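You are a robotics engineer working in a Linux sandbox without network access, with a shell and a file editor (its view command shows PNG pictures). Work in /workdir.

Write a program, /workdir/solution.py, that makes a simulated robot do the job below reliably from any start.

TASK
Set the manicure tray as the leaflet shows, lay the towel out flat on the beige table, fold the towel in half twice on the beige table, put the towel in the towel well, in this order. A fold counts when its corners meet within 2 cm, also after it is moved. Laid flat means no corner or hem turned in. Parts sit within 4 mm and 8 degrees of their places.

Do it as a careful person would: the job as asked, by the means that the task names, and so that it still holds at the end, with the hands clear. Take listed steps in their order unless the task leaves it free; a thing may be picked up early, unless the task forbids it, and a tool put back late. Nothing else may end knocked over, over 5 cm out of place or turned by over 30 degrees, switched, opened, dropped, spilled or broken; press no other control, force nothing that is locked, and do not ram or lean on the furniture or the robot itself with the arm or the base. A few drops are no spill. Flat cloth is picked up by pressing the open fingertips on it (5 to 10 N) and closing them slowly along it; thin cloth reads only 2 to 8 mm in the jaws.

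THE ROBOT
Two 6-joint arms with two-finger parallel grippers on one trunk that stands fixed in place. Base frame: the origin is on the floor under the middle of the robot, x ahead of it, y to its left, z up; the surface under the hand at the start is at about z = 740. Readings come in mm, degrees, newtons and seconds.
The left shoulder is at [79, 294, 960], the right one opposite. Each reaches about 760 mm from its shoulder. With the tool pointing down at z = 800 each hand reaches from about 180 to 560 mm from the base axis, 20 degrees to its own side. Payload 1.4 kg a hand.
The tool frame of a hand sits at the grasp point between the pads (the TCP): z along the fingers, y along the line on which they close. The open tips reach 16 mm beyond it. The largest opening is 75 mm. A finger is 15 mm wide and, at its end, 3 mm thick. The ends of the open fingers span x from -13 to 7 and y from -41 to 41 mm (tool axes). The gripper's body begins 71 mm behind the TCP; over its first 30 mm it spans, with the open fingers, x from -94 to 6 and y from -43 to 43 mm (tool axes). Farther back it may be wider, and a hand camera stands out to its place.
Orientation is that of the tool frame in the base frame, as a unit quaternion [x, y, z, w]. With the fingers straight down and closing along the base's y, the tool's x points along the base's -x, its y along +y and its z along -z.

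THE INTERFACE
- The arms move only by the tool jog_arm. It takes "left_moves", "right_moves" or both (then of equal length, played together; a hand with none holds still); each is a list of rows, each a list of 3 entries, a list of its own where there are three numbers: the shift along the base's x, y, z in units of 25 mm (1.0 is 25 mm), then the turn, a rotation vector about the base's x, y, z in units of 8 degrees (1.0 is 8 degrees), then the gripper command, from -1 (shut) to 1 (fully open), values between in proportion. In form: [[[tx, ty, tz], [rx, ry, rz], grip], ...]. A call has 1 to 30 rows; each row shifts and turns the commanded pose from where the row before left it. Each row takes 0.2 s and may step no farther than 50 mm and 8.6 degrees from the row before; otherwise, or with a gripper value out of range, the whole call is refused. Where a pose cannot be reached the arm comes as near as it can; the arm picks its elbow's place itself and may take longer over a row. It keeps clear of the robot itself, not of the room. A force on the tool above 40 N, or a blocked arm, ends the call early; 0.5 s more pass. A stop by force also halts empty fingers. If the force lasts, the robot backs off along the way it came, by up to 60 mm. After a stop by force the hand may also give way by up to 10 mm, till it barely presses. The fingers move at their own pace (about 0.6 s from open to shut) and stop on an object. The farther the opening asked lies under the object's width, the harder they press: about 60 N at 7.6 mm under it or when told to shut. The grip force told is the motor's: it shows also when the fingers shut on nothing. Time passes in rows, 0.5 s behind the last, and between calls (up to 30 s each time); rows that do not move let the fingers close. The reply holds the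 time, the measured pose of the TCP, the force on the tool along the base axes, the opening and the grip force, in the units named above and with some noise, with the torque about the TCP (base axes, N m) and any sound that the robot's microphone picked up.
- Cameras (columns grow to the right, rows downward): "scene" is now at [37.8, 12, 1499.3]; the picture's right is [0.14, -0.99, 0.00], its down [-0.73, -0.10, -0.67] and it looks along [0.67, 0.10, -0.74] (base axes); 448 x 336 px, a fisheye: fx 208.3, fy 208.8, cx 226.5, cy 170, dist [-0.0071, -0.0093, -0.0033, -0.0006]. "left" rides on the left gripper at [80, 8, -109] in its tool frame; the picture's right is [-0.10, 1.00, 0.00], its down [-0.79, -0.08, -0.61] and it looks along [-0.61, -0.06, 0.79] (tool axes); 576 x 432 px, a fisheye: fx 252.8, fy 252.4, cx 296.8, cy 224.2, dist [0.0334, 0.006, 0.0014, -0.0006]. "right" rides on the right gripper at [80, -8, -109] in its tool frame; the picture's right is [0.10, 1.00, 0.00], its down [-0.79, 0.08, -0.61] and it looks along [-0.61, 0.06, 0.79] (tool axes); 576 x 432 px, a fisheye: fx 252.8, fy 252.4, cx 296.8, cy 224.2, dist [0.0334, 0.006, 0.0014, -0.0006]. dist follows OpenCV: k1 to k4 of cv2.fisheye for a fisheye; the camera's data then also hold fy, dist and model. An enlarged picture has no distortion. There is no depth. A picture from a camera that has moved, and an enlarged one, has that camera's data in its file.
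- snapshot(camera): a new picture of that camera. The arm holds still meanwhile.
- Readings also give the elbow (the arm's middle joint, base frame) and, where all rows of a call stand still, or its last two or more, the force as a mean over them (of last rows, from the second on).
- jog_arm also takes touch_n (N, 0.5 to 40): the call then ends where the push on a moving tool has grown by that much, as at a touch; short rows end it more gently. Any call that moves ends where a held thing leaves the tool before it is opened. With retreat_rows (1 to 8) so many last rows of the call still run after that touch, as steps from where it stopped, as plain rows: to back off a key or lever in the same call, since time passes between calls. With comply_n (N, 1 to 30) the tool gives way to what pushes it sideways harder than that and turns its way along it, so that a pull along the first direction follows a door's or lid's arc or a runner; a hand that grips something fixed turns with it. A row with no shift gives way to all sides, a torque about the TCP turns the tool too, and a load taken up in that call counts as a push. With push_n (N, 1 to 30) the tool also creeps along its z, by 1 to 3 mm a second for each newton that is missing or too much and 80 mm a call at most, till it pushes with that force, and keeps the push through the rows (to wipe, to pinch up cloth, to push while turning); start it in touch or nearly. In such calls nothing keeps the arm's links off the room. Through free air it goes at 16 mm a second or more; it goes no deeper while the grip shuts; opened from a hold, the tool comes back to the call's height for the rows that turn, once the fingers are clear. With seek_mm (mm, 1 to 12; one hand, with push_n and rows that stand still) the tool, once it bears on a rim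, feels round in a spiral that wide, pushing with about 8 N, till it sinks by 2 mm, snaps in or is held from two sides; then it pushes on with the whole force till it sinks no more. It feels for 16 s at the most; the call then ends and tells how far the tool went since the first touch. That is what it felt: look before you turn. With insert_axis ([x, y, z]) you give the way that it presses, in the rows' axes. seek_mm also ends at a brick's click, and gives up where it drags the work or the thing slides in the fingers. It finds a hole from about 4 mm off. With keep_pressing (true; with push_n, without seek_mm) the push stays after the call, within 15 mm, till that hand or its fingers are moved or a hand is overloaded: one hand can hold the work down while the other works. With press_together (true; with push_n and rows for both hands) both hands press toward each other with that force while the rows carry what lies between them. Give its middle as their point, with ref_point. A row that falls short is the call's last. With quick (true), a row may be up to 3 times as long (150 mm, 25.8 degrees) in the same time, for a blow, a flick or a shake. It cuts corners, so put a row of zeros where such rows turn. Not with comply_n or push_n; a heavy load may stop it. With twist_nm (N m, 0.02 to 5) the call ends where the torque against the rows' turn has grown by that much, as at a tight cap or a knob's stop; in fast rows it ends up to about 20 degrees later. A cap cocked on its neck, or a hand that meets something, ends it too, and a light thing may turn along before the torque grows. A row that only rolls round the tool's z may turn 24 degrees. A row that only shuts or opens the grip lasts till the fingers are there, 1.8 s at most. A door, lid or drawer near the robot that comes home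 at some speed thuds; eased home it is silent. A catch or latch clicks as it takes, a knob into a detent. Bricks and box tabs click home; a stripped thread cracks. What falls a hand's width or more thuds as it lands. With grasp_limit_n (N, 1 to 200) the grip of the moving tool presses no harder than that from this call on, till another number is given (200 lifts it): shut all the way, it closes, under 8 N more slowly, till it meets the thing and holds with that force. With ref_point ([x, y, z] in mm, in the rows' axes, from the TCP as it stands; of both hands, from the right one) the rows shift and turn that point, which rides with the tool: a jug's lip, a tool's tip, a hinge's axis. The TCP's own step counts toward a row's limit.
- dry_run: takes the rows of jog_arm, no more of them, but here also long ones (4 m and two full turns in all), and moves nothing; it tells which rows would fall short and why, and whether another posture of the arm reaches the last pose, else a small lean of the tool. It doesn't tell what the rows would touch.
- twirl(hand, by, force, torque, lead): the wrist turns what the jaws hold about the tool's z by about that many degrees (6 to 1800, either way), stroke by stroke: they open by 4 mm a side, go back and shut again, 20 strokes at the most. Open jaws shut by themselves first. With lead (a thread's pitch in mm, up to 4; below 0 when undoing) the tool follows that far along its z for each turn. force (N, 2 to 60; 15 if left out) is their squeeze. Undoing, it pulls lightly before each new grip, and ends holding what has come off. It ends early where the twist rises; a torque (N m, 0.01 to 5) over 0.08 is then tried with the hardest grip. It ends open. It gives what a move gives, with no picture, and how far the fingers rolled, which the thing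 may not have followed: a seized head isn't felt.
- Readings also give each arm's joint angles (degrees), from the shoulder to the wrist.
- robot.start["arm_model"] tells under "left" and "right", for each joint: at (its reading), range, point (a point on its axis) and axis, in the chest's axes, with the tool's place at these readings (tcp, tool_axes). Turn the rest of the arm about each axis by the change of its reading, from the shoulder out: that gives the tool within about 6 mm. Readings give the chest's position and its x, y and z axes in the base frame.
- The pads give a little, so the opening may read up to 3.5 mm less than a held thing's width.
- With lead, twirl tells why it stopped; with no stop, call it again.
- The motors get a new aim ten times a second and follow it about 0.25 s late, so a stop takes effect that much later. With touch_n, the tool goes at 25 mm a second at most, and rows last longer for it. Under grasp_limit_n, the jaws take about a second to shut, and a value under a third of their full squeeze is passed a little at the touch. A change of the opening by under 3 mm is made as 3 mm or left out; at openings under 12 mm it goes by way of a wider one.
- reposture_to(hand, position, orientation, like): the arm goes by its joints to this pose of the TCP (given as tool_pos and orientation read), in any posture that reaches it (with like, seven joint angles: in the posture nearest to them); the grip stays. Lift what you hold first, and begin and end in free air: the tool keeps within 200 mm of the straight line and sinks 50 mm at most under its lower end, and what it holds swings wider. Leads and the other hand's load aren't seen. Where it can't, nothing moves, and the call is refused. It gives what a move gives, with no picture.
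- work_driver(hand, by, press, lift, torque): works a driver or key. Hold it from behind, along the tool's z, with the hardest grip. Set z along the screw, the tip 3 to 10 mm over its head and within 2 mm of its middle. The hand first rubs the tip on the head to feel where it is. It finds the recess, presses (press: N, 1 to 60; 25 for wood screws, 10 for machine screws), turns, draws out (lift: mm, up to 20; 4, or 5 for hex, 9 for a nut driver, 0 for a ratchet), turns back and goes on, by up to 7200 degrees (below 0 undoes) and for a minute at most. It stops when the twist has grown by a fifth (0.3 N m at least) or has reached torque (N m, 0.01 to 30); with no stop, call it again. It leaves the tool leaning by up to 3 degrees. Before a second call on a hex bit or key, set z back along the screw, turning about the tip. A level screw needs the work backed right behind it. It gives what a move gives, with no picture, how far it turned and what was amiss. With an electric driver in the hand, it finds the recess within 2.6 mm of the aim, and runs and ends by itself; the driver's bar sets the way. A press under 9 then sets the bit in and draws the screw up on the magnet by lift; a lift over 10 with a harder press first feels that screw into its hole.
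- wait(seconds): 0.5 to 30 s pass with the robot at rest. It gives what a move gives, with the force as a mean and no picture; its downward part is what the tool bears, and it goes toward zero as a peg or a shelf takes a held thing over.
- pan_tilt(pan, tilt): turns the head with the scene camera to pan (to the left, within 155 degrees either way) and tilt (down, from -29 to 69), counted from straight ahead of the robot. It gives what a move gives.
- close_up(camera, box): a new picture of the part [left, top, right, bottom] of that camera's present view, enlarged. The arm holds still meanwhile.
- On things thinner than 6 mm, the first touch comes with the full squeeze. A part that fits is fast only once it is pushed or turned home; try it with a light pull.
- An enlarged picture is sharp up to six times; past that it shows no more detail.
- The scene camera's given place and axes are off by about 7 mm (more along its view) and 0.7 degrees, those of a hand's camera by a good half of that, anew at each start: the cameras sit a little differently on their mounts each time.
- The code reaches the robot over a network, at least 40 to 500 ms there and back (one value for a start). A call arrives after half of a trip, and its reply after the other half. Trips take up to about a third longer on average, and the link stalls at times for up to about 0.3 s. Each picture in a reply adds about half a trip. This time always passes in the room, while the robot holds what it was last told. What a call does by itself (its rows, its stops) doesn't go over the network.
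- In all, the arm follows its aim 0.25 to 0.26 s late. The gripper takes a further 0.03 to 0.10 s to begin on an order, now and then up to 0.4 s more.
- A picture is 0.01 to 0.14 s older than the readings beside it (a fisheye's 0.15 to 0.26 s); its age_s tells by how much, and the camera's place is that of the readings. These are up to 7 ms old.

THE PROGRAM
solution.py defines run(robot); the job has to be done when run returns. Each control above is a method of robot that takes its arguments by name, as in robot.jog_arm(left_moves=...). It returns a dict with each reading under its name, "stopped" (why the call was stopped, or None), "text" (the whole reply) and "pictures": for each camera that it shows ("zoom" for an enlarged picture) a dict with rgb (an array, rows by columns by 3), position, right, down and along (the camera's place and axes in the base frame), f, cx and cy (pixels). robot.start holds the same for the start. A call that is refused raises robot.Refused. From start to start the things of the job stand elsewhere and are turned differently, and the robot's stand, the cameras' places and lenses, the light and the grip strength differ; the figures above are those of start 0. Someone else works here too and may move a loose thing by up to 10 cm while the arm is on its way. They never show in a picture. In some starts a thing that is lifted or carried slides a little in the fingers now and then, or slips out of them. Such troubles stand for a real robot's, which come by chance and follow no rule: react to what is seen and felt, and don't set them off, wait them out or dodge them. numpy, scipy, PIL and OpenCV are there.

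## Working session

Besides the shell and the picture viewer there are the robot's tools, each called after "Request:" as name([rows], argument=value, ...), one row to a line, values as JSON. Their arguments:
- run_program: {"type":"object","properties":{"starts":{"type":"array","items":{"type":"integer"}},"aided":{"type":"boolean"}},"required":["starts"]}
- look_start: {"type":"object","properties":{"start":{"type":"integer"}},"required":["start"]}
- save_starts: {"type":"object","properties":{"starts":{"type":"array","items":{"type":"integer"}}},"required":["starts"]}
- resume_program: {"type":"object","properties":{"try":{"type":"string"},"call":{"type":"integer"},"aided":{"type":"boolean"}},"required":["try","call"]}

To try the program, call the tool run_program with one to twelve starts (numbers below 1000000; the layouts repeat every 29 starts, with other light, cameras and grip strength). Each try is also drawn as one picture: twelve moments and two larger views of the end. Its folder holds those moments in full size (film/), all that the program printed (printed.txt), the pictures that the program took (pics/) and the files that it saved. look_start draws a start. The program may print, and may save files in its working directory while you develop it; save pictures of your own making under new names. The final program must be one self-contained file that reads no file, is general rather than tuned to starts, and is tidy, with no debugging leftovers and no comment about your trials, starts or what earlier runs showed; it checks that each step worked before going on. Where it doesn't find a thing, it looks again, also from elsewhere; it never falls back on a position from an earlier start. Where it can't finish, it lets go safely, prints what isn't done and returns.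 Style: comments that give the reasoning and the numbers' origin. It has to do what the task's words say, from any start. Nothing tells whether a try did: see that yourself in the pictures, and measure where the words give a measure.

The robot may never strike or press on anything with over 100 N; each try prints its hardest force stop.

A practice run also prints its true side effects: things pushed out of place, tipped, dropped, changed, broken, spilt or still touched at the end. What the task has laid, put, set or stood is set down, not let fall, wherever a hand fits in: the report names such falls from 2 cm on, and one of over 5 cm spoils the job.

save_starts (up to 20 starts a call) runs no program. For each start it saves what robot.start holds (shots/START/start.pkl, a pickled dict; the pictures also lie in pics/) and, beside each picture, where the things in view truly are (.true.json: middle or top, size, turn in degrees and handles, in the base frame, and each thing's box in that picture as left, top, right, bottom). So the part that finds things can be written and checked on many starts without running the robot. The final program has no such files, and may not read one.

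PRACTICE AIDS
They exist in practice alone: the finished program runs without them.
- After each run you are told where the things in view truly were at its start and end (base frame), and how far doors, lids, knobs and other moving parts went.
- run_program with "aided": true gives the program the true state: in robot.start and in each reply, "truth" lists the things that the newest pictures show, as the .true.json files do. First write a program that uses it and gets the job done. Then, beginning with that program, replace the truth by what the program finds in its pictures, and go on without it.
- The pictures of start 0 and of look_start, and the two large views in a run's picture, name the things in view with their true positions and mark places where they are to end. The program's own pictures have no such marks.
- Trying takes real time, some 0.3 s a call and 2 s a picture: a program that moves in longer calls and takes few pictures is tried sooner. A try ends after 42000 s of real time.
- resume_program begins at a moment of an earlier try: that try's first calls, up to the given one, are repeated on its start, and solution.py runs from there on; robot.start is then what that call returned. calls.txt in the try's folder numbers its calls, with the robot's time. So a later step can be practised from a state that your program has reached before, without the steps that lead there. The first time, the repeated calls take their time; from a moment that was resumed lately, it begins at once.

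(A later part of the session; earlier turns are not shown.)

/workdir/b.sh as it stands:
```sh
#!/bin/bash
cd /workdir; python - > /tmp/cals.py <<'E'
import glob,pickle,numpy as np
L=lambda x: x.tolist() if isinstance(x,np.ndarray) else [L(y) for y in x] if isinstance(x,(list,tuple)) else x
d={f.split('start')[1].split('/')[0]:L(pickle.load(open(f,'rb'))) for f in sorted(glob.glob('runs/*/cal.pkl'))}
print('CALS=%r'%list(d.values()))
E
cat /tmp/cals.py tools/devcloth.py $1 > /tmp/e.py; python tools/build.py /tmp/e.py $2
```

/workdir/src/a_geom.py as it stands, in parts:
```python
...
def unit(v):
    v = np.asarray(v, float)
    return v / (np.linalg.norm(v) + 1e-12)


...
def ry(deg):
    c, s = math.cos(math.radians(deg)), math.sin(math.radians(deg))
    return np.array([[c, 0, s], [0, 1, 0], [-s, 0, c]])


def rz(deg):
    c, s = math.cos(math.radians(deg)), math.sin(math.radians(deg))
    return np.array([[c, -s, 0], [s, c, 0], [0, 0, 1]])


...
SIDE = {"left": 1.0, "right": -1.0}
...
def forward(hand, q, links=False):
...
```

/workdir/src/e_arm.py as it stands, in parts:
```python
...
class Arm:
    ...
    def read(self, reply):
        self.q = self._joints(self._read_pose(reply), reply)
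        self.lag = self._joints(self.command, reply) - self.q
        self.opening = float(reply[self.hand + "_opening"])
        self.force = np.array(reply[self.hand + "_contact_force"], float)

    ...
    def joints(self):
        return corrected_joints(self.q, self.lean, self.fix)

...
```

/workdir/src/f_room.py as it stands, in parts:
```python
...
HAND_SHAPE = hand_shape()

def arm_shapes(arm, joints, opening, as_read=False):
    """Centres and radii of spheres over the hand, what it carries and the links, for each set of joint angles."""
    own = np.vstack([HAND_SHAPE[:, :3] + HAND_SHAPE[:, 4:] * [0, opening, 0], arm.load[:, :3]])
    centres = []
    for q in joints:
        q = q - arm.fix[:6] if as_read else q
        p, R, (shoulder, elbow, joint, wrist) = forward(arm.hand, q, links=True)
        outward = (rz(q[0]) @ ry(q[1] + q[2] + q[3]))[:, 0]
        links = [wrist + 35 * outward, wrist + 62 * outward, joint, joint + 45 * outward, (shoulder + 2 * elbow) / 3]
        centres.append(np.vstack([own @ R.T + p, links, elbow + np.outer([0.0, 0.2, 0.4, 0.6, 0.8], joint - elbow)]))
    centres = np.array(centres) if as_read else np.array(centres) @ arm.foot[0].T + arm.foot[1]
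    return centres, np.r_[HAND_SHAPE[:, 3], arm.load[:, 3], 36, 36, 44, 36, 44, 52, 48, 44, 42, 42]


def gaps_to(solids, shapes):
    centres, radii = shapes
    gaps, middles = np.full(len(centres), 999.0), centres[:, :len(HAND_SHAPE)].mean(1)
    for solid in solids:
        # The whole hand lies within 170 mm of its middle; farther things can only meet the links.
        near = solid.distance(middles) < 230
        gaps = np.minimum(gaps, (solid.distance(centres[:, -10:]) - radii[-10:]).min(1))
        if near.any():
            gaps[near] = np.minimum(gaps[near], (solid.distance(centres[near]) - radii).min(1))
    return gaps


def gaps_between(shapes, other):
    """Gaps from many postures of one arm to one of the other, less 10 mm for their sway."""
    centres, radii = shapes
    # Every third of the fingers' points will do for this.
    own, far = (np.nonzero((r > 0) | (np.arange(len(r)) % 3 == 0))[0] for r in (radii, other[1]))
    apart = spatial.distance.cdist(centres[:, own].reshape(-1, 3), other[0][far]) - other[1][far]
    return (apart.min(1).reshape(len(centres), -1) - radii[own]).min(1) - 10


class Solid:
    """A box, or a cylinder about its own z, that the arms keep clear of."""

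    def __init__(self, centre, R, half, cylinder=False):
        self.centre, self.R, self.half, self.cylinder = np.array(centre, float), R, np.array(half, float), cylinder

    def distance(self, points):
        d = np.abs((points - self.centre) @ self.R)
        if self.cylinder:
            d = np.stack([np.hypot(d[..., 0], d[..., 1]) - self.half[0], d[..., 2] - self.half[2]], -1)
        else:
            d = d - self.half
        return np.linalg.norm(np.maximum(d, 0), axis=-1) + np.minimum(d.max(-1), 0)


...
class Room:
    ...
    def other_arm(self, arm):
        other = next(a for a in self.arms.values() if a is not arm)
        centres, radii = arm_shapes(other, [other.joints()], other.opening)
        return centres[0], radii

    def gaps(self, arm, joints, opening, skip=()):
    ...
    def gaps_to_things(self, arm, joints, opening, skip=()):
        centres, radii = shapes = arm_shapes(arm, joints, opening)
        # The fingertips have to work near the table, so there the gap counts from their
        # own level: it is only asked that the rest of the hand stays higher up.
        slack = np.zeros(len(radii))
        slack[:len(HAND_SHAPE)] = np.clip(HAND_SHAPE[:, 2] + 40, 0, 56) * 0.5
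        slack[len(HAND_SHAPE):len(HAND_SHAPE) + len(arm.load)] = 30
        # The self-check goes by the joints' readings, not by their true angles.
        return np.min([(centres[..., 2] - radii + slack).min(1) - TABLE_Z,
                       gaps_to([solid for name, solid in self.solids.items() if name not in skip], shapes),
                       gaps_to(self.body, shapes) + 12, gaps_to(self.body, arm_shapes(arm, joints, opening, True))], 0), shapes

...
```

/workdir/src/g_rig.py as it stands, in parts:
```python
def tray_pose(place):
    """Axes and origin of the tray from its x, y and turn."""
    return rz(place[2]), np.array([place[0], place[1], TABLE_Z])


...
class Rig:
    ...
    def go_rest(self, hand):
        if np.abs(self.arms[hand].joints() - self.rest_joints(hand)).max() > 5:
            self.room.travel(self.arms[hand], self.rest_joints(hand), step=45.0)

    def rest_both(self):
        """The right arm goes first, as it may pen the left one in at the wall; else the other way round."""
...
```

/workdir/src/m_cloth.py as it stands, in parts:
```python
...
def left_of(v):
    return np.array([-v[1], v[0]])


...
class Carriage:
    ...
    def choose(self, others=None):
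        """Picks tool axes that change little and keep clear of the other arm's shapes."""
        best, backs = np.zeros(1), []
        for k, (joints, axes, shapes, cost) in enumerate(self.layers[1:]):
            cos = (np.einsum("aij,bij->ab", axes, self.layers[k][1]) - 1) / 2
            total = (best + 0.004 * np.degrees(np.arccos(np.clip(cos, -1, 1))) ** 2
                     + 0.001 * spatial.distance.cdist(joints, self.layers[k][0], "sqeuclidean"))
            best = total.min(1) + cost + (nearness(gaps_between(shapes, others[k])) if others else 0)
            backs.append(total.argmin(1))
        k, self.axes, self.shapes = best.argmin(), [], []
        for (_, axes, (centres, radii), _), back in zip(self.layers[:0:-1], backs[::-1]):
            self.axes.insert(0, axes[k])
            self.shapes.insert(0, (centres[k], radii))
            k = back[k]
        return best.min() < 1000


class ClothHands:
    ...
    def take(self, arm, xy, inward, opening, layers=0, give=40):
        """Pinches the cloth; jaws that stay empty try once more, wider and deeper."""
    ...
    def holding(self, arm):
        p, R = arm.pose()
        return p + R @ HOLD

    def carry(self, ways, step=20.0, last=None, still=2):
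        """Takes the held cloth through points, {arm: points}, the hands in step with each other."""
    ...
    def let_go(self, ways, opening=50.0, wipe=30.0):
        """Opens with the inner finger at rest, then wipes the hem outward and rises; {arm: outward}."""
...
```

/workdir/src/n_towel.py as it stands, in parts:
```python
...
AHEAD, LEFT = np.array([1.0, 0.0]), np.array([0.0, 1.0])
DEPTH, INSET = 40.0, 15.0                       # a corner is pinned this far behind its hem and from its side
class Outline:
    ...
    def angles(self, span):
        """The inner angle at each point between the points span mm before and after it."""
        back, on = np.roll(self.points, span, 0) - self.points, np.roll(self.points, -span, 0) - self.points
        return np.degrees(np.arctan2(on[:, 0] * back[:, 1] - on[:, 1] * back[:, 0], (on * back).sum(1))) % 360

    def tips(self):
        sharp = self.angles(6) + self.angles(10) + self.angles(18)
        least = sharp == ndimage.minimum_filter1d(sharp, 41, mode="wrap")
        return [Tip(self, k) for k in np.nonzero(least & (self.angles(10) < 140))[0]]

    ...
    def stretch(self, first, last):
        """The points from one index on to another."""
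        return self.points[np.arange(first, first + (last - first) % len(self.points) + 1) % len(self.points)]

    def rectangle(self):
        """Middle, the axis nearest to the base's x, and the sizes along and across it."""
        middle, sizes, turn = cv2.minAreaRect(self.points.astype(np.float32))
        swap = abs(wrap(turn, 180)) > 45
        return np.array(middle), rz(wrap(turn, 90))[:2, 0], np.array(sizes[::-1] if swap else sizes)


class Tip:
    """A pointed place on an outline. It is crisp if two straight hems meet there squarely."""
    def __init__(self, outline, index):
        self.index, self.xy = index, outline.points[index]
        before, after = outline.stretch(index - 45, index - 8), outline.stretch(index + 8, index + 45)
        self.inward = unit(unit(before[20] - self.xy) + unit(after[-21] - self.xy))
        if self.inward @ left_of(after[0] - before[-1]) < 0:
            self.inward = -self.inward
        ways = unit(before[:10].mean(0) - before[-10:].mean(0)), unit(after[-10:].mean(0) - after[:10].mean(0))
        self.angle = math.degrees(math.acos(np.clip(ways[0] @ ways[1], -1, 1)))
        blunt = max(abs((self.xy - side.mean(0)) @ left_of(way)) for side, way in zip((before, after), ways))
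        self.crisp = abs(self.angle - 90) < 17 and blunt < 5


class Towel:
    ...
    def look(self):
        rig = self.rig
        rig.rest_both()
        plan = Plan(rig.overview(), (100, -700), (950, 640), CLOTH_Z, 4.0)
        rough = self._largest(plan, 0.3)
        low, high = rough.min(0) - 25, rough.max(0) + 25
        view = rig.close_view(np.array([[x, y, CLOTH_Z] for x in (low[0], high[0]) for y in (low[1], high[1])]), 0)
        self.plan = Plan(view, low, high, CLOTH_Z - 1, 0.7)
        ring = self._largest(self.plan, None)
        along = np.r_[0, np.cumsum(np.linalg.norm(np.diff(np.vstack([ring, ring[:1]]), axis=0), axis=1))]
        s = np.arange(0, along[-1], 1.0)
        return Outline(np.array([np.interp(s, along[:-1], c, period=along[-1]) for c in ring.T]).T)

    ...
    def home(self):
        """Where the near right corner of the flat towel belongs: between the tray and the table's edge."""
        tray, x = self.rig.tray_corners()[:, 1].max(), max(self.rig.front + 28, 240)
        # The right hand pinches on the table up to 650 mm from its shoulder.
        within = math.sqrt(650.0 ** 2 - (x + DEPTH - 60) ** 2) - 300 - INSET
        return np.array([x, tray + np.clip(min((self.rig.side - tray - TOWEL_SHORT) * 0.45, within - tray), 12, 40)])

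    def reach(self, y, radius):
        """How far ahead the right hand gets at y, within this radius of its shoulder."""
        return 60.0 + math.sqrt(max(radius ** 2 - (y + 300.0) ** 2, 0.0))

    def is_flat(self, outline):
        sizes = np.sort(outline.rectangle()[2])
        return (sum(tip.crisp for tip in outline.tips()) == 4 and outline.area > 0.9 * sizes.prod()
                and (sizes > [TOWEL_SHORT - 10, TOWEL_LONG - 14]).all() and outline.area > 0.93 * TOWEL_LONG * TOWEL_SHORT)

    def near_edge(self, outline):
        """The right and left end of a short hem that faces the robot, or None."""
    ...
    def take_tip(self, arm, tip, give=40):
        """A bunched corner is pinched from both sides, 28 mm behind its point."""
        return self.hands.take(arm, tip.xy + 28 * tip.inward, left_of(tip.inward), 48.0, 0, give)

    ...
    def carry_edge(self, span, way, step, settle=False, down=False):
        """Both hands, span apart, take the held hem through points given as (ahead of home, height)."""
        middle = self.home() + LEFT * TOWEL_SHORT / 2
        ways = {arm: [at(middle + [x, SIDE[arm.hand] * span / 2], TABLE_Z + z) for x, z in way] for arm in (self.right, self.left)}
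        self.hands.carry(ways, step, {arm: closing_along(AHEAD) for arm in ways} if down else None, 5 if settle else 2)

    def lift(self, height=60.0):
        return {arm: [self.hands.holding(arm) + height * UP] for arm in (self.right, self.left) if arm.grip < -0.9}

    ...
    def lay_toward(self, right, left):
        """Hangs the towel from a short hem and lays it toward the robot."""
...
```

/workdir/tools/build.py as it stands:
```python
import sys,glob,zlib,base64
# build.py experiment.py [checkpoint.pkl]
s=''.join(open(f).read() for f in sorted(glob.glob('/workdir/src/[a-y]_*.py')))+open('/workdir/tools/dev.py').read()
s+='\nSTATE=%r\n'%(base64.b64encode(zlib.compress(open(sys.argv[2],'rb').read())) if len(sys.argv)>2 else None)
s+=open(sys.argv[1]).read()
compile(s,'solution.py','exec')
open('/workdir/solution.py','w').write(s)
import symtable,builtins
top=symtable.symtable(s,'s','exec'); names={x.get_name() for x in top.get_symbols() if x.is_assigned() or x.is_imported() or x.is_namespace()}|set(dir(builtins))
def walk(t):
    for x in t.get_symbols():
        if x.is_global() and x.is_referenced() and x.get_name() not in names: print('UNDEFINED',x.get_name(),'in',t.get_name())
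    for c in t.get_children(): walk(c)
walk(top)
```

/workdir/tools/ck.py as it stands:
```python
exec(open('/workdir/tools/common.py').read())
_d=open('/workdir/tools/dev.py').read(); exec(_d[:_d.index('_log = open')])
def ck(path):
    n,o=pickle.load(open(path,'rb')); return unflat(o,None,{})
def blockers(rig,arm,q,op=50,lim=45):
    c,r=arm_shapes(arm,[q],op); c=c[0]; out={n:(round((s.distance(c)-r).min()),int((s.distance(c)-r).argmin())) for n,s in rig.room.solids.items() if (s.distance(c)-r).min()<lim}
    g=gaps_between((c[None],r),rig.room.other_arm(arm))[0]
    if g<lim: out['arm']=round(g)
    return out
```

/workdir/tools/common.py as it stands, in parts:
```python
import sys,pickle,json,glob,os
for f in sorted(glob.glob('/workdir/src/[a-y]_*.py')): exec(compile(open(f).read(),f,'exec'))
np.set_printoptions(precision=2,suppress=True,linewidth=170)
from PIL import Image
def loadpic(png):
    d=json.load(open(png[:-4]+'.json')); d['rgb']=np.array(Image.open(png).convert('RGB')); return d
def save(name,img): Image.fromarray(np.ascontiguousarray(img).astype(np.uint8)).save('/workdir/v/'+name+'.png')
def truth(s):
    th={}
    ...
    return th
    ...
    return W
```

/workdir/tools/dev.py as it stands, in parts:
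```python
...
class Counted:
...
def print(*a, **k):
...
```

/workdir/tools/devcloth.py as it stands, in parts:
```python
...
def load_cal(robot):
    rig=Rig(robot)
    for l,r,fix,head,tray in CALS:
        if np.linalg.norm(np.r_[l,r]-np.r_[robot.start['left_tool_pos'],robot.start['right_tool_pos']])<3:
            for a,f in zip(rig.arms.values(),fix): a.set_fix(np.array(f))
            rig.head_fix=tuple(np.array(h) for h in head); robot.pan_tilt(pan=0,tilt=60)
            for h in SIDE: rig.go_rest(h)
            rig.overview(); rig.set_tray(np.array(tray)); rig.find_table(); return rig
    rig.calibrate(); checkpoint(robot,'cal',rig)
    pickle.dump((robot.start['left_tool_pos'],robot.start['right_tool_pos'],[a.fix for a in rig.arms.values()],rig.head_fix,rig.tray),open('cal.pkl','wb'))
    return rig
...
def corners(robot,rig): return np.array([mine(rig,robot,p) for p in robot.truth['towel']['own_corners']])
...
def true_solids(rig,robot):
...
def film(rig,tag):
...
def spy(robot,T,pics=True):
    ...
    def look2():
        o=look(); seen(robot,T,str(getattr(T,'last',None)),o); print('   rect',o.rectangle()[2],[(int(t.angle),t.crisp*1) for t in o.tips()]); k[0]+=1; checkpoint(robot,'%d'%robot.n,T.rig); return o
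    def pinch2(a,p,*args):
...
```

View /workdir/v/m.png

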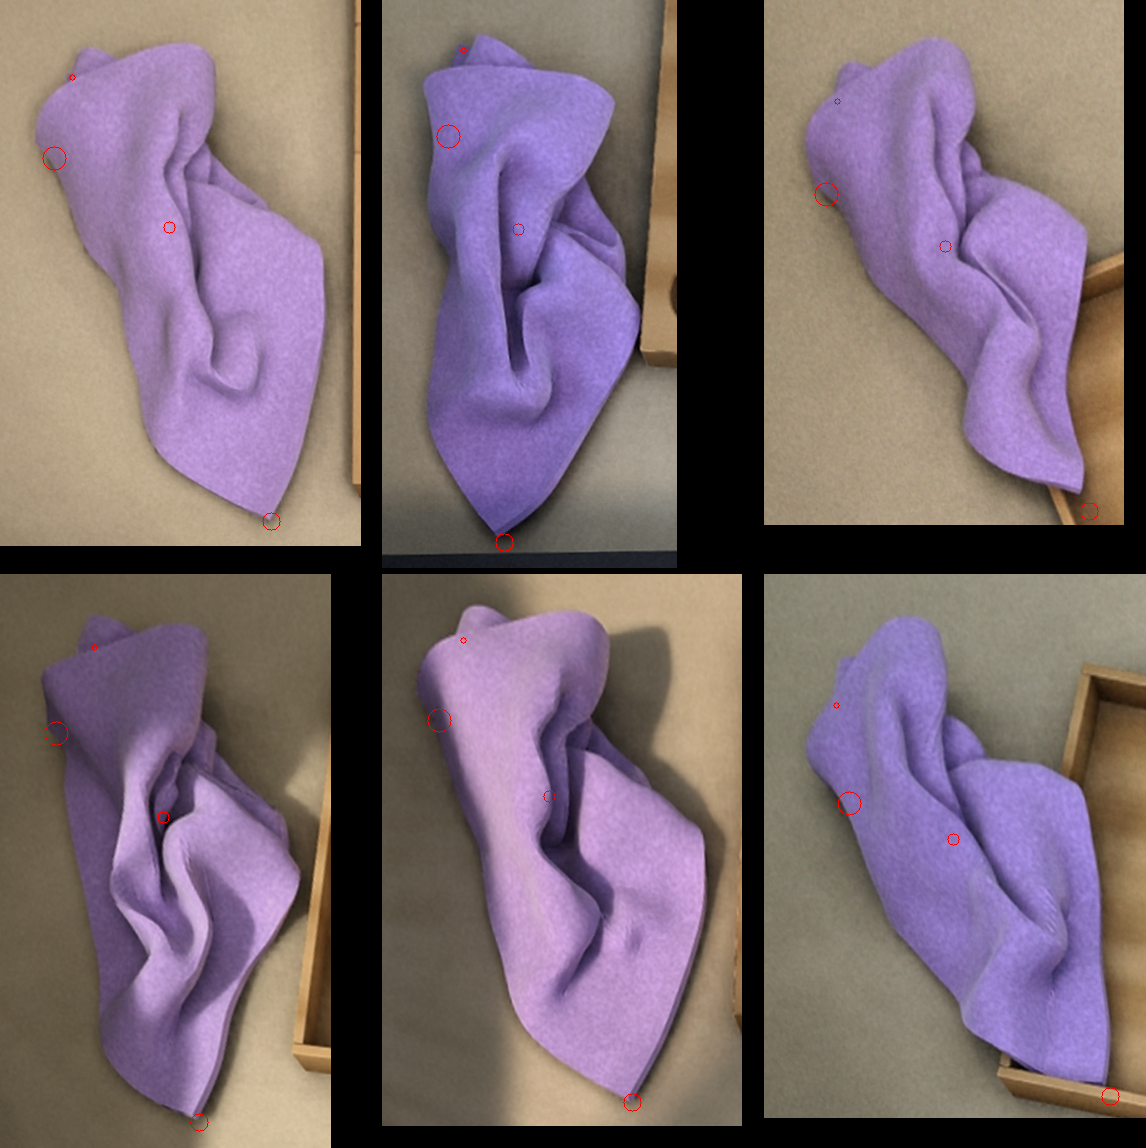

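```bash
cd /workdir && ls runs/025_start7 | head -30 | tr '\n' ' '; tail -5 runs/025_start7/calls.txt | cut -c1-400; grep -n "other arm" runs/025_*/calls.txt | cut -c1-300; python - <<'E'
exec(open('/workdir/tools/common.py').read())
out=[]
for s in range(29):
    t=truth(s); tr=t['manicure tray']; tb=t['beige table']; c=np.array([[a*155,b*115] for a in(-1,1) for b in (-1,1)])
    R,p=tray_pose([tr['centre'][0],tr['centre'][1],tr['yaw']]); cs=np.array([[a*115,b*155,0] for a in(-1,1) for b in (-1,1)])@R.T+p
    k=[k for k in tb if k in('top','centre')][0]; front=tb[k][0]-412; side=tb[k][1]+915; y=cs[:,1].max(); x=max(front+28,240)
    out.append((int(60+math.sqrt(735**2-(y+12+15+300)**2)-x),s,int(front),int(y),int(side-y)))
print(sorted(out))
E
```

```text
calls.txt ck_19.pkl ck_31.pkl ck_33.pkl ck_48.pkl ck_7.pkl ck_72.pkl ck_87.pkl film film.png log.txt pics printed.txt solution.py t01.pkl t01.png t02.pkl t02.png t03.pkl t03.png t04.pkl t04.png t05.pkl t05.png t06.pkl t06.png t07.pkl t07.png 100 327.8 s jog_arm
101 328.9 s reposture_to
102 330.1 s reposture_to
103 333.0 s jog_arm
104 334.1 s reposture_to
[(204, 27, 265, 263, 311), (287, 21, 216, 236, 288), (305, 7, 215, 222, 302), (322, 9, 265, 153, 321), (324, 11, 215, 205, 319), (327, 25, 266, 146, 328), (339, 17, 265, 134, 390), (353, 6, 216, 174, 350), (354, 4, 215, 174, 350), (361, 15, 265, 104, 370), (367, 12, 165, 163, 311), (373, 3, 265, 87, 387), (376, 14, 165, 153, 321), (379, 22, 215, 145, 379), (386, 13, 265, 68, 356), (387, 16, 215, 136, 388), (389, 0, 215, 133, 391), (390, 26, 215, 133, 391), (399, 5, 215, 120, 304), (402, 24, 216, 116, 408), (410, 19, 215, 106, 418), (413, 2, 165, 106, 318), (425, 28, 165, 90, 384), (435, 18, 215, 69, 355), (436, 1, 215, 68, 406), (445, 10, 215, 54, 370), (457, 8, 215, 34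, 390), (460, 20, 165, 34, 441), (467, 23, 215, 15, 409)]
```

```bash
cd /workdir && python - <<'E'
s=open('src/f_room.py').read()
old=s[s.index("def arm_shapes("):s.index("def gaps_to(")]
new='''def arm_shapes(arm, joints, opening):
    """Spheres over the hand, what it carries and the links, for each set of joint angles.

    The centres come twice: where they truly are, and where the robot reads them to be."""
    own = np.vstack([HAND_SHAPE[:, :3] + HAND_SHAPE[:, 4:] * [0, opening, 0], arm.load[:, :3]])
    centres = []
    for q in np.vstack([joints, np.array(joints) - arm.fix[:6]]):
        p, R, (shoulder, elbow, joint, wrist) = forward(arm.hand, q, links=True)
        outward = (rz(q[0]) @ ry(q[1] + q[2] + q[3]))[:, 0]
        links = [wrist + 35 * outward, wrist + 62 * outward, joint, joint + 45 * outward, (shoulder + 2 * elbow) / 3]
        centres.append(np.vstack([own @ R.T + p, links, elbow + np.outer([0.0, 0.2, 0.4, 0.6, 0.8], joint - elbow)]))
    true, read = np.split(np.array(centres), 2)
    return np.array([true @ arm.foot[0].T + arm.foot[1], read]), np.r_[HAND_SHAPE[:, 3], arm.load[:, 3], 36, 36, 44, 36, 44, 52, 48, 44, 42, 42]


'''
s=s.replace(old,new)
s=s.replace('''def gaps_to(solids, shapes):
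    centres, radii = shapes
''','''def gaps_to(solids, centres, radii):
''')
old=s[s.index("    apart = spatial.distance.cdist(centres[:, own]"):s.index("class Solid")]
new='''    apart = [(spatial.distance.cdist(a[:, own].reshape(-1, 3), b[far]) - other[1][far]).min(1) for a, b in zip(centres, other[0])]
    return (np.min(apart, 0).reshape(-1, len(own)) - radii[own]).min(1) - 10


'''
s=s.replace(old,new)
s=s.replace("        return centres[0], radii\n","        return centres[:, 0], radii\n")
s=s.replace("        centres, radii = shapes = arm_shapes(arm, joints, opening)\n","        (centres, read), radii = shapes = arm_shapes(arm, joints, opening)\n")
s=s.replace("if name not in skip], shapes),","if name not in skip], centres, radii),")
s=s.replace("gaps_to(self.body, shapes) + 12, gaps_to(self.body, arm_shapes(arm, joints, opening, True))], 0), shapes","gaps_to(self.body, centres, radii) + 12, gaps_to(self.body, read, radii)], 0), shapes")
open('src/f_room.py','w').write(s)
s=open('src/m_cloth.py').read()
s=s.replace("self.shapes.insert(0, (centres[k], radii))","self.shapes.insert(0, (centres[:, k], radii))")
open('src/m_cloth.py','w').write(s)
s=open('src/n_towel.py').read()
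s=s.replace("        ways = unit(before[:10]","        self.hems = ways = unit(before[:10]")
open('src/n_towel.py','w').write(s)
s=open('tools/ck.py').read()
s=s[:s.index('def blockers')]+'''def blockers(rig,arm,q,op=50,lim=45):
    C,r=arm_shapes(arm,[q],op); c=C[0,0]; out={n:(round((s.distance(c)-r).min()),int((s.distance(c)-r).argmin())) for n,s in list(rig.room.solids.items())+[('body%d'%k,b) for k,b in enumerate(rig.room.body)] if (s.distance(c)-r).min()<lim}
    g=gaps_between((C,r),rig.room.other_arm(arm))[0]
    if g<lim: out['arm']=round(g)
    return out
'''
open('tools/ck.py','w').write(s)
t=open('tools/devcloth.py').read()
t+=s[s.index('def blockers'):]+'''def tell_stops(rig):
    global drive
    d=drive
    def drive(plans,**k):
        try: d(plans,**k)
        except Trouble as e:
            print('  STOP',str(e)[:150],[(a.hand,a.joints().round().tolist(),blockers(rig,a,a.joints(),a.opening)) for a in rig.arms.values()]); raise
'''
t=t.replace("print('   rect',o.rectangle()[2],[(int(t.angle),t.crisp*1) for t in o.tips()]); ","")
t=t.replace("            for h in SIDE: rig.go_rest(h)\n","            rig.rest_both()\n")
open('tools/devcloth.py','w').write(t)
E
cat > exp17.py <<'E'
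def run(robot):
    robot=Counted(robot); rig=load_cal(robot); T=Towel(rig); H=T.hands; a,b=T.left,T.right; tell_stops(rig)
    true_solids(rig,robot); h=T.home(); spy(robot,T,False)
    var={254:'a',197:'b',305:'a',357:'b',259:'c',300:'c',221:'d',268:'d'}[round(robot.truth['towel']['own_corners'][2][0])]; print('var',var,'home',h)
    try:
        o=T.look(); A=max(o.tips(),key=lambda t:np.linalg.norm(t.xy-o.middle)+30*t.crisp)
        ring=o.stretch(A.index+1,A.index)[::-1]; d=np.linalg.norm(ring-A.xy,axis=1); k=np.argmax(d>(205 if var=='c' else 232)); Pp=ring[k]; n=-left_of(unit(Pp-A.xy))
        if var=='b':
            k=np.argmax((ring-A.xy)@unit(-n+unit(Pp-A.xy))); T.take_tip(a,Tip(o,(A.index-k)%len(ring)),30)
        elif var=='d': H.take(a,Pp+22*n,n,60,2,20)
        else: H.take(a,Pp+35*n,n,60,2,20)
        H.take(b,A.xy+DEPTH*A.hems[1]+INSET*A.hems[0],A.hems[1],DEPTH+14,1,30)
        span=min(np.linalg.norm(H.holding(a)-H.holding(b)),212); print('span',span); hang=295
        H.carry(T.lift(),22); T.carry_edge(span,[(60,hang+45),(-5,hang+45)],24,settle=True); film(rig,'hang'); print(corners(robot,rig).astype(int).tolist())
        far,end=(min(hang,T.reach(h[1]+INSET,r)-h[0]) for r in (730,675))
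        T.carry_edge(span,[(10,hang-15),(far-20,hang+5-far+20),(end-20,16)],16,down=True); H.let_go({b:AHEAD,a:AHEAD},40.0,0.0); T.last='turn '+var
        o=T.look(); e=T.near_edge(o)
        if e:
            T.lay_toward(*e); T.last='toward'; o=T.look(); print('flat',T.is_flat(o),o.rectangle()[2])
    except Trouble as e: print('TROUBLE',e)
E
./b.sh exp17.py; for s in 0 2 21; do N=700 python tools/mock.py $s 2>&1 | tail -4 | cut -c1-200; done
```

```text
span 212
[[505, 284, 744], [421, 230, 743], [256, 173, 750], [459, 294, 762]]
turn a call 27 t 63 [[505, 284, 744], [421, 230, 743], [256, 173, 750], [459, 294, 762]] open 0.28 top 810.0 sides [100 174 236  50] area 239

None call 7 t 7 [[465, 215, 745], [364, 184, 743], [189, 192, 755], [416, 223, 757]] open 0.28 top 811.0 sides [105 175 229  50] area 243
 pinch left [447.7 216.7] L 0 op 48.0 cost 0 yaw -114 tilt 0 -> 5.5
TROUBLE the right hand cannot get at the cloth

None call 7 t 7 [[559, 359, 745], [464, 320, 743], [293, 300, 750], [511, 380, 749]] open 0.28 top 807.0 sides [102 172 232  52] area 132
 pinch left [306.3 304.8] L 2 op 60.0 cost 0 yaw -90 tilt 0 -> 5.5
TROUBLE the right hand cannot get at the cloth
```

```bash
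cd /workdir && python - <<'E'
s=open('exp17.py').read()
s=s.replace("        H.take(b,A.xy+DEPTH*A.hems[1]+INSET*A.hems[0],A.hems[1],DEPTH+14,1,30)\n","""        try: H.take(b,A.xy+DEPTH*A.hems[1]+INSET*A.hems[0],A.hems[1],DEPTH+14,1,30)
        except Trouble as e: print(e); T.take_tip(b,A,70)
""")
open('exp17.py','w').write(s)
E
./b.sh exp17.py; for s in 2; do N=700 python tools/mock.py $s 2>&1 | tail -6 | cut -c1-200; done; python - <<'E'
exec(open('/workdir/tools/common.py').read())
print({s:truth(s)['towel']['own_corners'][2][0] for s in (0,2,21,25,11,19,16,26)})
E
```

```text
the right hand cannot get at the cloth
 pinch right [229.5 197.9] L 0 op 48.0 cost 35 yaw -263 tilt 38 -> 5.5
span 212
[[465, 215, 745], [364, 184, 743], [189, 192, 755], [416, 223, 757]]
turn b call 28 t 66 [[465, 215, 745], [364, 184, 743], [189, 192, 755], [416, 223, 757]] open 0.28 top 811.0 sides [105 175 229  50] area 243

{0: 254.0, 2: 197.0, 21: 305.0, 25: 357.0, 11: 259.0, 19: 300.0, 16: 221.0, 26: 268.0}
```

Request:
run_program(starts=[0,2,21,25,11,19,16,26], aided=true)

```text
start 0: the program ran to its end; ended at 85 s after 27 calls; force stops 0; side effects: none; picture: runs/026_start0/film.png
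truly, at the start (base frame, mm): manicure tray middle [425.0, 16.0, 752.0], turned -89.0 degrees; hand lotion bottle middle [605.0, -326.0, 768.0], turned -117.0 degrees; cleanser bottle middle [430.0, -504.0, 782.0], turned 74.0 degrees; shine block middle [542.0, -382.0, 782.0], turned 152.0 degrees; salon file middle [522.0, -215.0, 805.0], turned -90.0 degrees; soaking cup middle [308.0, -430.0, 761.0], turned -95.0 degrees; cuticle cream jar middle [244.0, -225.0, 766.0], turned -176.0 degrees; dappen pot middle [470.0, -406.0, 758.0], turned 161.0 degrees; cuticle pusher middle [375.0, -295.0, 806.0], turned -90.0 degrees; towel middle [410.0, 228.0, 764.0], its own corners [[500.0, 294.0, 744.0], [417.0, 238.0, 743.0], [254.0, 177.0, 750.0], [454.0, 303.0, 762.0]], 28% lying open; beige table top [627.0, -390.0, 740.0], turned -90.0 degrees; towel well top [363.0, 15.0, 746.0], turned -89.0 degrees; manicure board middle [410.0, -255.0, 754.0], turned -90.0 degrees
truly, at the end (base frame, mm): manicure tray middle [425.0, 16.0, 752.0], turned -89.0 degrees; hand lotion bottle middle [605.0, -326.0, 768.0], turned -117.0 degrees; cleanser bottle middle [430.0, -504.0, 782.0], turned 74.0 degrees; shine block middle [542.0, -382.0, 782.0], turned 152.0 degrees; salon file middle [522.0, -215.0, 805.0], turned -90.0 degrees; soaking cup middle [308.0, -430.0, 761.0], turned -95.0 degrees; cuticle cream jar middle [244.0, -225.0, 766.0], turned -176.0 degrees; dappen pot middle [470.0, -406.0, 758.0], turned 161.0 degrees; cuticle pusher middle [375.0, -295.0, 806.0], turned -90.0 degrees; towel middle [472.0, 326.0, 752.0], its own corners [[411.0, 404.0, 765.0], [316.0, 347.0, 743.0], [497.0, 175.0, 756.0], [521.0, 412.0, 774.0]], 48% lying open; beige table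 top [627.0, -390.0, 740.0], turned -90.0 degrees; towel well top [363.0, 15.0, 746.0], turned -89.0 degrees

start 2: the program ran to its end; ended at 46 s after 17 calls; force stops 0; side effects: set towel is still touched; picture: runs/026_start2/film.png
truly, at the start (base frame, mm): manicure tray middle [395.0, -58.0, 752.0], turned -5.0 degrees; hand lotion bottle middle [490.0, -350.0, 797.0], turned 58.0 degrees; cleanser bottle middle [382.0, -529.0, 782.0], turned 90.0 degrees; shine block middle [285.0, -410.0, 790.0], turned -176.0 degrees; salon file middle [466.0, -303.0, 805.0], turned -89.0 degrees; soaking cup middle [197.0, -516.0, 761.0], turned 81.0 degrees; cuticle cream jar middle [536.0, -460.0, 762.0], turned -140.0 degrees; dappen pot middle [444.0, -489.0, 758.0], turned -60.0 degrees; cuticle pusher middle [319.0, -385.0, 806.0], turned -89.0 degrees; towel middle [360.0, 171.0, 764.0], its own corners [[473.0, 206.0, 745.0], [372.0, 177.0, 743.0], [197.0, 188.0, 755.0], [425.0, 215.0, 757.0]], 28% lying open; beige table top [577.0, -490.0, 740.0], turned -90.0 degrees; towel well top [390.0, -120.0, 746.0], turned -5.0 degrees; manicure board middle [354.0, -344.0, 754.0], turned -89.0 degrees
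truly, at the end (base frame, mm): manicure tray middle [395.0, -58.0, 752.0], turned -5.0 degrees; hand lotion bottle middle [490.0, -350.0, 797.0], turned 58.0 degrees; cleanser bottle middle [382.0, -529.0, 782.0], turned 90.0 degrees; shine block middle [285.0, -410.0, 790.0], turned -176.0 degrees; salon file middle [466.0, -303.0, 805.0], turned -89.0 degrees; soaking cup middle [197.0, -516.0, 761.0], turned 81.0 degrees; cuticle cream jar middle [536.0, -460.0, 762.0], turned -140.0 degrees; dappen pot middle [444.0, -489.0, 758.0], turned -60.0 degrees; cuticle pusher middle [319.0, -385.0, 806.0], turned -89.0 degrees; towel middle [365.0, 172.0, 760.0], its own corners [[479.0, 193.0, 751.0], [377.0, 174.0, 743.0], [199.0, 193.0, 743.0], [432.0, 200.0, 744.0]], 29% lying open; towel well top [390.0, -120.0, 746.0], turned -5.0 degrees

start 21: the program ran to its end; ended at 53 s after 21 calls; force stops 0; side effects: set towel is still touched; picture: runs/026_start21/film.png
truly, at the start (base frame, mm): manicure tray middle [425.0, 67.0, 752.0], turned 172.0 degrees; hand lotion bottle middle [600.0, -325.0, 789.0], turned 86.0 degrees; cleanser bottle middle [436.0, -225.0, 790.0], turned 47.0 degrees; shine block middle [486.0, -198.0, 790.0], turned 84.0 degrees; salon file middle [518.0, -210.0, 805.0], turned -90.0 degrees; soaking cup middle [272.0, -392.0, 761.0], turned 17.0 degrees; cuticle cream jar middle [524.0, -438.0, 762.0], turned 9.0 degrees; dappen pot middle [311.0, -295.0, 766.0], turned -130.0 degrees; cuticle pusher middle [370.0, -289.0, 806.0], turned -90.0 degrees; towel middle [467.0, 304.0, 763.0], its own corners [[572.0, 350.0, 745.0], [476.0, 313.0, 743.0], [305.0, 295.0, 750.0], [524.0, 372.0, 749.0]],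 28% lying open; beige table top [628.0, -390.0, 740.0], turned -90.0 degrees; towel well top [434.0, 128.0, 746.0], turned 172.0 degrees; manicure board middle [405.0, -250.0, 754.0], turned -90.0 degrees
truly, at the end (base frame, mm): manicure tray middle [425.0, 67.0, 752.0], turned 172.0 degrees; hand lotion bottle middle [600.0, -325.0, 789.0], turned 86.0 degrees; cleanser bottle middle [436.0, -225.0, 790.0], turned 47.0 degrees; shine block middle [486.0, -198.0, 790.0], turned 84.0 degrees; salon file middle [518.0, -210.0, 805.0], turned -90.0 degrees; soaking cup middle [272.0, -392.0, 761.0], turned 17.0 degrees; cuticle cream jar middle [524.0, -438.0, 762.0], turned 9.0 degrees; dappen pot middle [311.0, -295.0, 766.0], turned -130.0 degrees; cuticle pusher middle [370.0, -289.0, 806.0], turned -90.0 degrees; towel middle [255.0, 391.0, 943.0], its own corners [[332.0, 507.0, 821.0], [243.0, 305.0, 768.0], [250.0, 265.0, 1058.0], [242.0, 482.0, 1049.0]], 14% lying open; beige table top [628.0, -390.0, 740.0], turned -90.0 degrees; towel well top [434.0, 128.0, 746.0], turned 172.0 degrees

start 25: the program ran to its end; ended at 38 s after 17 calls; force stops 0; side effects: set towel is still touched; picture: runs/026_start25/film.png
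truly, at the start (base frame, mm): manicure tray middle [508.0, -10.0, 752.0], turned -1.0 degrees; hand lotion bottle middle [351.0, -535.0, 789.0], turned 96.0 degrees; cleanser bottle middle [530.0, -276.0, 790.0], turned 29.0 degrees; shine block middle [528.0, -445.0, 752.0], turned 0.0 degrees; salon file middle [573.0, -265.0, 805.0], turned -90.0 degrees; soaking cup middle [312.0, -436.0, 761.0], turned -35.0 degrees; cuticle cream jar middle [379.0, -240.0, 770.0], turned 88.0 degrees; dappen pot middle [612.0, -430.0, 758.0], turned -22.0 degrees; cuticle pusher middle [425.0, -345.0, 806.0], turned -90.0 degrees; towel middle [517.0, 248.0, 763.0], its own corners [[613.0, 309.0, 744.0], [527.0, 258.0, 743.0], [357.0, 207.0, 747.0], [568.0, 321.0, 763.0]], 29% lying open; beige table top [678.0, -440.0, 740.0], turned -90.0 degrees; towel well top [507.0, -72.0, 746.0], turned -1.0 degrees; manicure board middle [460.0, -305.0, 754.0], turned -90.0 degrees
truly, at the end (base frame, mm): manicure tray middle [508.0, -10.0, 752.0], turned -1.0 degrees; hand lotion bottle middle [351.0, -535.0, 789.0], turned 96.0 degrees; cleanser bottle middle [530.0, -276.0, 790.0], turned 29.0 degrees; shine block middle [528.0, -445.0, 752.0], turned 0.0 degrees; salon file middle [573.0, -265.0, 805.0], turned -90.0 degrees; soaking cup middle [312.0, -436.0, 761.0], turned -35.0 degrees; cuticle cream jar middle [379.0, -240.0, 770.0], turned 88.0 degrees; dappen pot middle [612.0, -430.0, 758.0], turned -22.0 degrees; cuticle pusher middle [425.0, -345.0, 806.0], turned -90.0 degrees; towel middle [520.0, 249.0, 758.0], its own corners [[587.0, 317.0, 744.0], [533.0, 254.0, 743.0], [359.0, 213.0, 753.0], [571.0, 326.0, 743.0]], 29% lying open; beige table top [678.0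, -440.0, 740.0], turned -90.0 degrees

start 11: the program ran to its end; ended at 199 s after 100 calls; force stops 1, the hardest at 40 N; side effects: set towel is still touched; picture: runs/026_start11/film.png
truly, at the start (base frame, mm): manicure tray middle [427.0, 31.0, 752.0], turned 169.0 degrees; hand lotion bottle middle [463.0, -464.0, 789.0], turned 178.0 degrees; cleanser bottle middle [624.0, -253.0, 782.0], turned -70.0 degrees; shine block middle [366.0, -492.0, 782.0], turned -173.0 degrees; salon file middle [523.0, -215.0, 805.0], turned -90.0 degrees; soaking cup middle [609.0, -359.0, 761.0], turned -146.0 degrees; cuticle cream jar middle [390.0, -396.0, 762.0], turned 166.0 degrees; dappen pot middle [291.0, -265.0, 766.0], turned -54.0 degrees; cuticle pusher middle [375.0, -295.0, 806.0], turned -90.0 degrees; towel middle [410.0, 258.0, 764.0], its own corners [[506.0, 312.0, 744.0], [418.0, 260.0, 743.0], [259.0, 213.0, 747.0], [461.0, 342.0, 747.0]], 29% lying open; beige table top [627.0, -390.0, 740.0], turned -90.0 degrees; towel well top [439.0, 92.0, 746.0], turned 169.0 degrees; manicure board middle [410.0, -255.0, 754.0], turned -90.0 degrees
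truly, at the end (base frame, mm): manicure tray middle [427.0, 31.0, 752.0], turned 169.0 degrees; hand lotion bottle middle [463.0, -464.0, 789.0], turned 178.0 degrees; cleanser bottle middle [624.0, -253.0, 782.0], turned -70.0 degrees; shine block middle [366.0, -492.0, 782.0], turned -173.0 degrees; salon file middle [523.0, -215.0, 805.0], turned -90.0 degrees; soaking cup middle [609.0, -359.0, 761.0], turned -146.0 degrees; cuticle cream jar middle [390.0, -396.0, 762.0], turned 166.0 degrees; towel middle [318.0, 383.0, 825.0], its own corners [[277.0, 510.0, 743.0], [254.0, 267.0, 744.0], [350.0, 267.0, 910.0], [341.0, 468.0, 979.0]], 33% lying open; beige table top [627.0, -390.0, 740.0], turned -90.0 degrees; towel well top [439.0, 92.0, 746.0], turned 169.0 degrees

start 19: the program ran to its end; ended at 336 s after 131 calls; force stops 0; side effects: none; picture: runs/026_start19/film.png
truly, at the start (base frame, mm): manicure tray middle [430.0, -27.0, 752.0], turned -97.0 degrees; hand lotion bottle middle [353.0, -473.0, 789.0], turned -71.0 degrees; cleanser bottle middle [503.0, -442.0, 782.0], turned 173.0 degrees; shine block middle [339.0, -259.0, 790.0], turned 156.0 degrees; salon file middle [523.0, -215.0, 805.0], turned -90.0 degrees; soaking cup middle [265.0, -266.0, 769.0], turned -77.0 degrees; cuticle cream jar middle [468.0, -218.0, 770.0], turned -88.0 degrees; dappen pot middle [557.0, -302.0, 766.0], turned -144.0 degrees; cuticle pusher middle [375.0, -295.0, 806.0], turned -90.0 degrees; towel middle [460.0, 303.0, 762.0], its own corners [[560.0, 357.0, 744.0], [469.0, 311.0, 743.0], [300.0, 265.0, 758.0], [513.0, 375.0, 754.0]], 29% lying open; beige table top [627.0, -390.0, 740.0], turned -90.0 degrees; towel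 well top [368.0, -19.0, 746.0], turned -97.0 degrees; manicure board middle [410.0, -255.0, 754.0], turned -90.0 degrees
truly, at the end (base frame, mm): manicure tray middle [430.0, -27.0, 752.0], turned -97.0 degrees; hand lotion bottle middle [353.0, -473.0, 789.0], turned -71.0 degrees; cleanser bottle middle [503.0, -442.0, 782.0], turned 173.0 degrees; shine block middle [339.0, -259.0, 790.0], turned 156.0 degrees; salon file middle [523.0, -215.0, 805.0], turned -90.0 degrees; soaking cup middle [265.0, -266.0, 769.0], turned -77.0 degrees; cuticle cream jar middle [468.0, -218.0, 770.0], turned -88.0 degrees; dappen pot middle [557.0, -302.0, 766.0], turned -144.0 degrees; cuticle pusher middle [375.0, -295.0, 806.0], turned -90.0 degrees; towel middle [409.0, 275.0, 744.0], its own corners [[269.0, 383.0, 743.0], [261.0, 140.0, 743.0], [592.0, 174.0, 749.0], [546.0, 429.0, 746.0]], 93% lying open; beige table top [627.0, -390.0, 740.0], turned -90.0 degrees; towel well top [368.0, -19.0, 746.0], turned -97.0 degrees

start 16: the program ran to its end; ended at 286 s after 126 calls; force stops 0; side effects: none; picture: runs/026_start16/film.png
truly, at the start (base frame, mm): manicure tray middle [414.0, -6.0, 752.0], turned -79.0 degrees; hand lotion bottle middle [270.0, -291.0, 797.0], turned 104.0 degrees; cleanser bottle middle [592.0, -247.0, 755.0], turned -90.0 degrees; shine block middle [439.0, -470.0, 782.0], turned 2.0 degrees; salon file middle [512.0, -210.0, 805.0], turned -90.0 degrees; soaking cup middle [504.0, -409.0, 761.0], turned 66.0 degrees; cuticle cream jar middle [289.0, -209.0, 770.0], turned -90.0 degrees; dappen pot middle [585.0, -328.0, 758.0], turned -136.0 degrees; cuticle pusher middle [365.0, -291.0, 806.0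], turned -90.0 degrees; towel middle [384.0, 307.0, 763.0], its own corners [[495.0, 340.0, 745.0], [401.0, 313.0, 743.0], [221.0, 313.0, 751.0], [448.0, 366.0, 752.0]], 28% lying open; beige table top [627.0, -390.0, 740.0], turned -90.0 degrees; towel well top [353.0, -18.0, 746.0], turned -79.0 degrees; manicure board middle [400.0, -251.0, 754.0], turned -90.0 degrees
truly, at the end (base frame, mm): manicure tray middle [414.0, -6.0, 752.0], turned -79.0 degrees; hand lotion bottle middle [270.0, -291.0, 797.0], turned 104.0 degrees; cleanser bottle middle [592.0, -247.0, 755.0], turned -90.0 degrees; shine block middle [439.0, -470.0, 782.0], turned 2.0 degrees; salon file middle [512.0, -210.0, 805.0], turned -90.0 degrees; soaking cup middle [504.0, -409.0, 761.0], turned 66.0 degrees; cuticle cream jar middle [289.0, -209.0, 770.0], turned -90.0 degrees; dappen pot middle [585.0, -328.0, 758.0], turned -136.0 degrees; cuticle pusher middle [365.0, -291.0, 806.0], turned -90.0 degrees; towel middle [402.0, 300.0, 744.0], its own corners [[256.0, 412.0, 743.0], [243.0, 180.0, 743.0], [575.0, 183.0, 750.0], [551.0, 439.0, 747.0]], 94% lying open; beige table top [627.0, -390.0, 740.0], turned -90.0 degrees; towel well top [353.0, -18.0, 746.0], turned -79.0 degrees

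start 26: the program ran to its end; ended at 225 s after 106 calls; force stops 1, the hardest at 45 N; side effects: set towel is still touched; picture: runs/026_start26/film.png
truly, at the start (base frame, mm): manicure tray middle [434.0, -7.0, 752.0], turned -80.0 degrees; hand lotion bottle middle [588.0, -310.0, 789.0], turned -178.0 degrees; cleanser bottle middle [239.0, -229.0, 782.0], turned -165.0 degrees; shine block middle [476.0, -379.0, 782.0], turned 127.0 degrees; salon file middle [523.0, -215.0, 805.0], turned -90.0 degrees; soaking cup middle [357.0, -506.0, 761.0], turned 7.0 degrees; cuticle cream jar middle [609.0, -484.0, 762.0], turned -92.0 degrees; dappen pot middle [365.0, -249.0, 766.0], turned 33.0 degrees; cuticle pusher middle [375.0, -295.0, 806.0], turned -90.0 degrees; towel middle [428.0, 185.0, 763.0], its own corners [[524.0, 246.0, 744.0], [437.0, 194.0, 743.0], [268.0, 146.0, 753.0], [479.0, 257.0, 765.0]], 28% lying open; beige table top [627.0, -390.0, 740.0], turned -90.0 degrees; towel well top [373.0, -17.0, 746.0], turned -80.0 degrees; manicure board middle [410.0, -255.0, 754.0], turned -90.0 degrees
truly, at the end (base frame, mm): manicure tray middle [434.0, -7.0, 752.0], turned -80.0 degrees; hand lotion bottle middle [588.0, -310.0, 789.0], turned -178.0 degrees; cleanser bottle middle [239.0, -229.0, 782.0], turned -165.0 degrees; shine block middle [476.0, -379.0, 782.0], turned 127.0 degrees; salon file middle [523.0, -215.0, 805.0], turned -90.0 degrees; soaking cup middle [357.0, -506.0, 761.0], turned 7.0 degrees; cuticle cream jar middle [609.0, -484.0, 762.0], turned -92.0 degrees; dappen pot middle [365.0, -249.0, 766.0], turned 33.0 degrees; cuticle pusher middle [375.0, -295.0, 806.0], turned -90.0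 degrees; towel middle [315.0, 296.0, 824.0], its own corners [[293.0, 393.0, 743.0], [248.0, 196.0, 745.0], [358.0, 182.0, 904.0], [331.0, 407.0, 987.0]], 31% lying open; beige table top [627.0, -390.0, 740.0], turned -90.0 degrees; towel well top [373.0, -17.0, 746.0], turned -80.0 degrees
```

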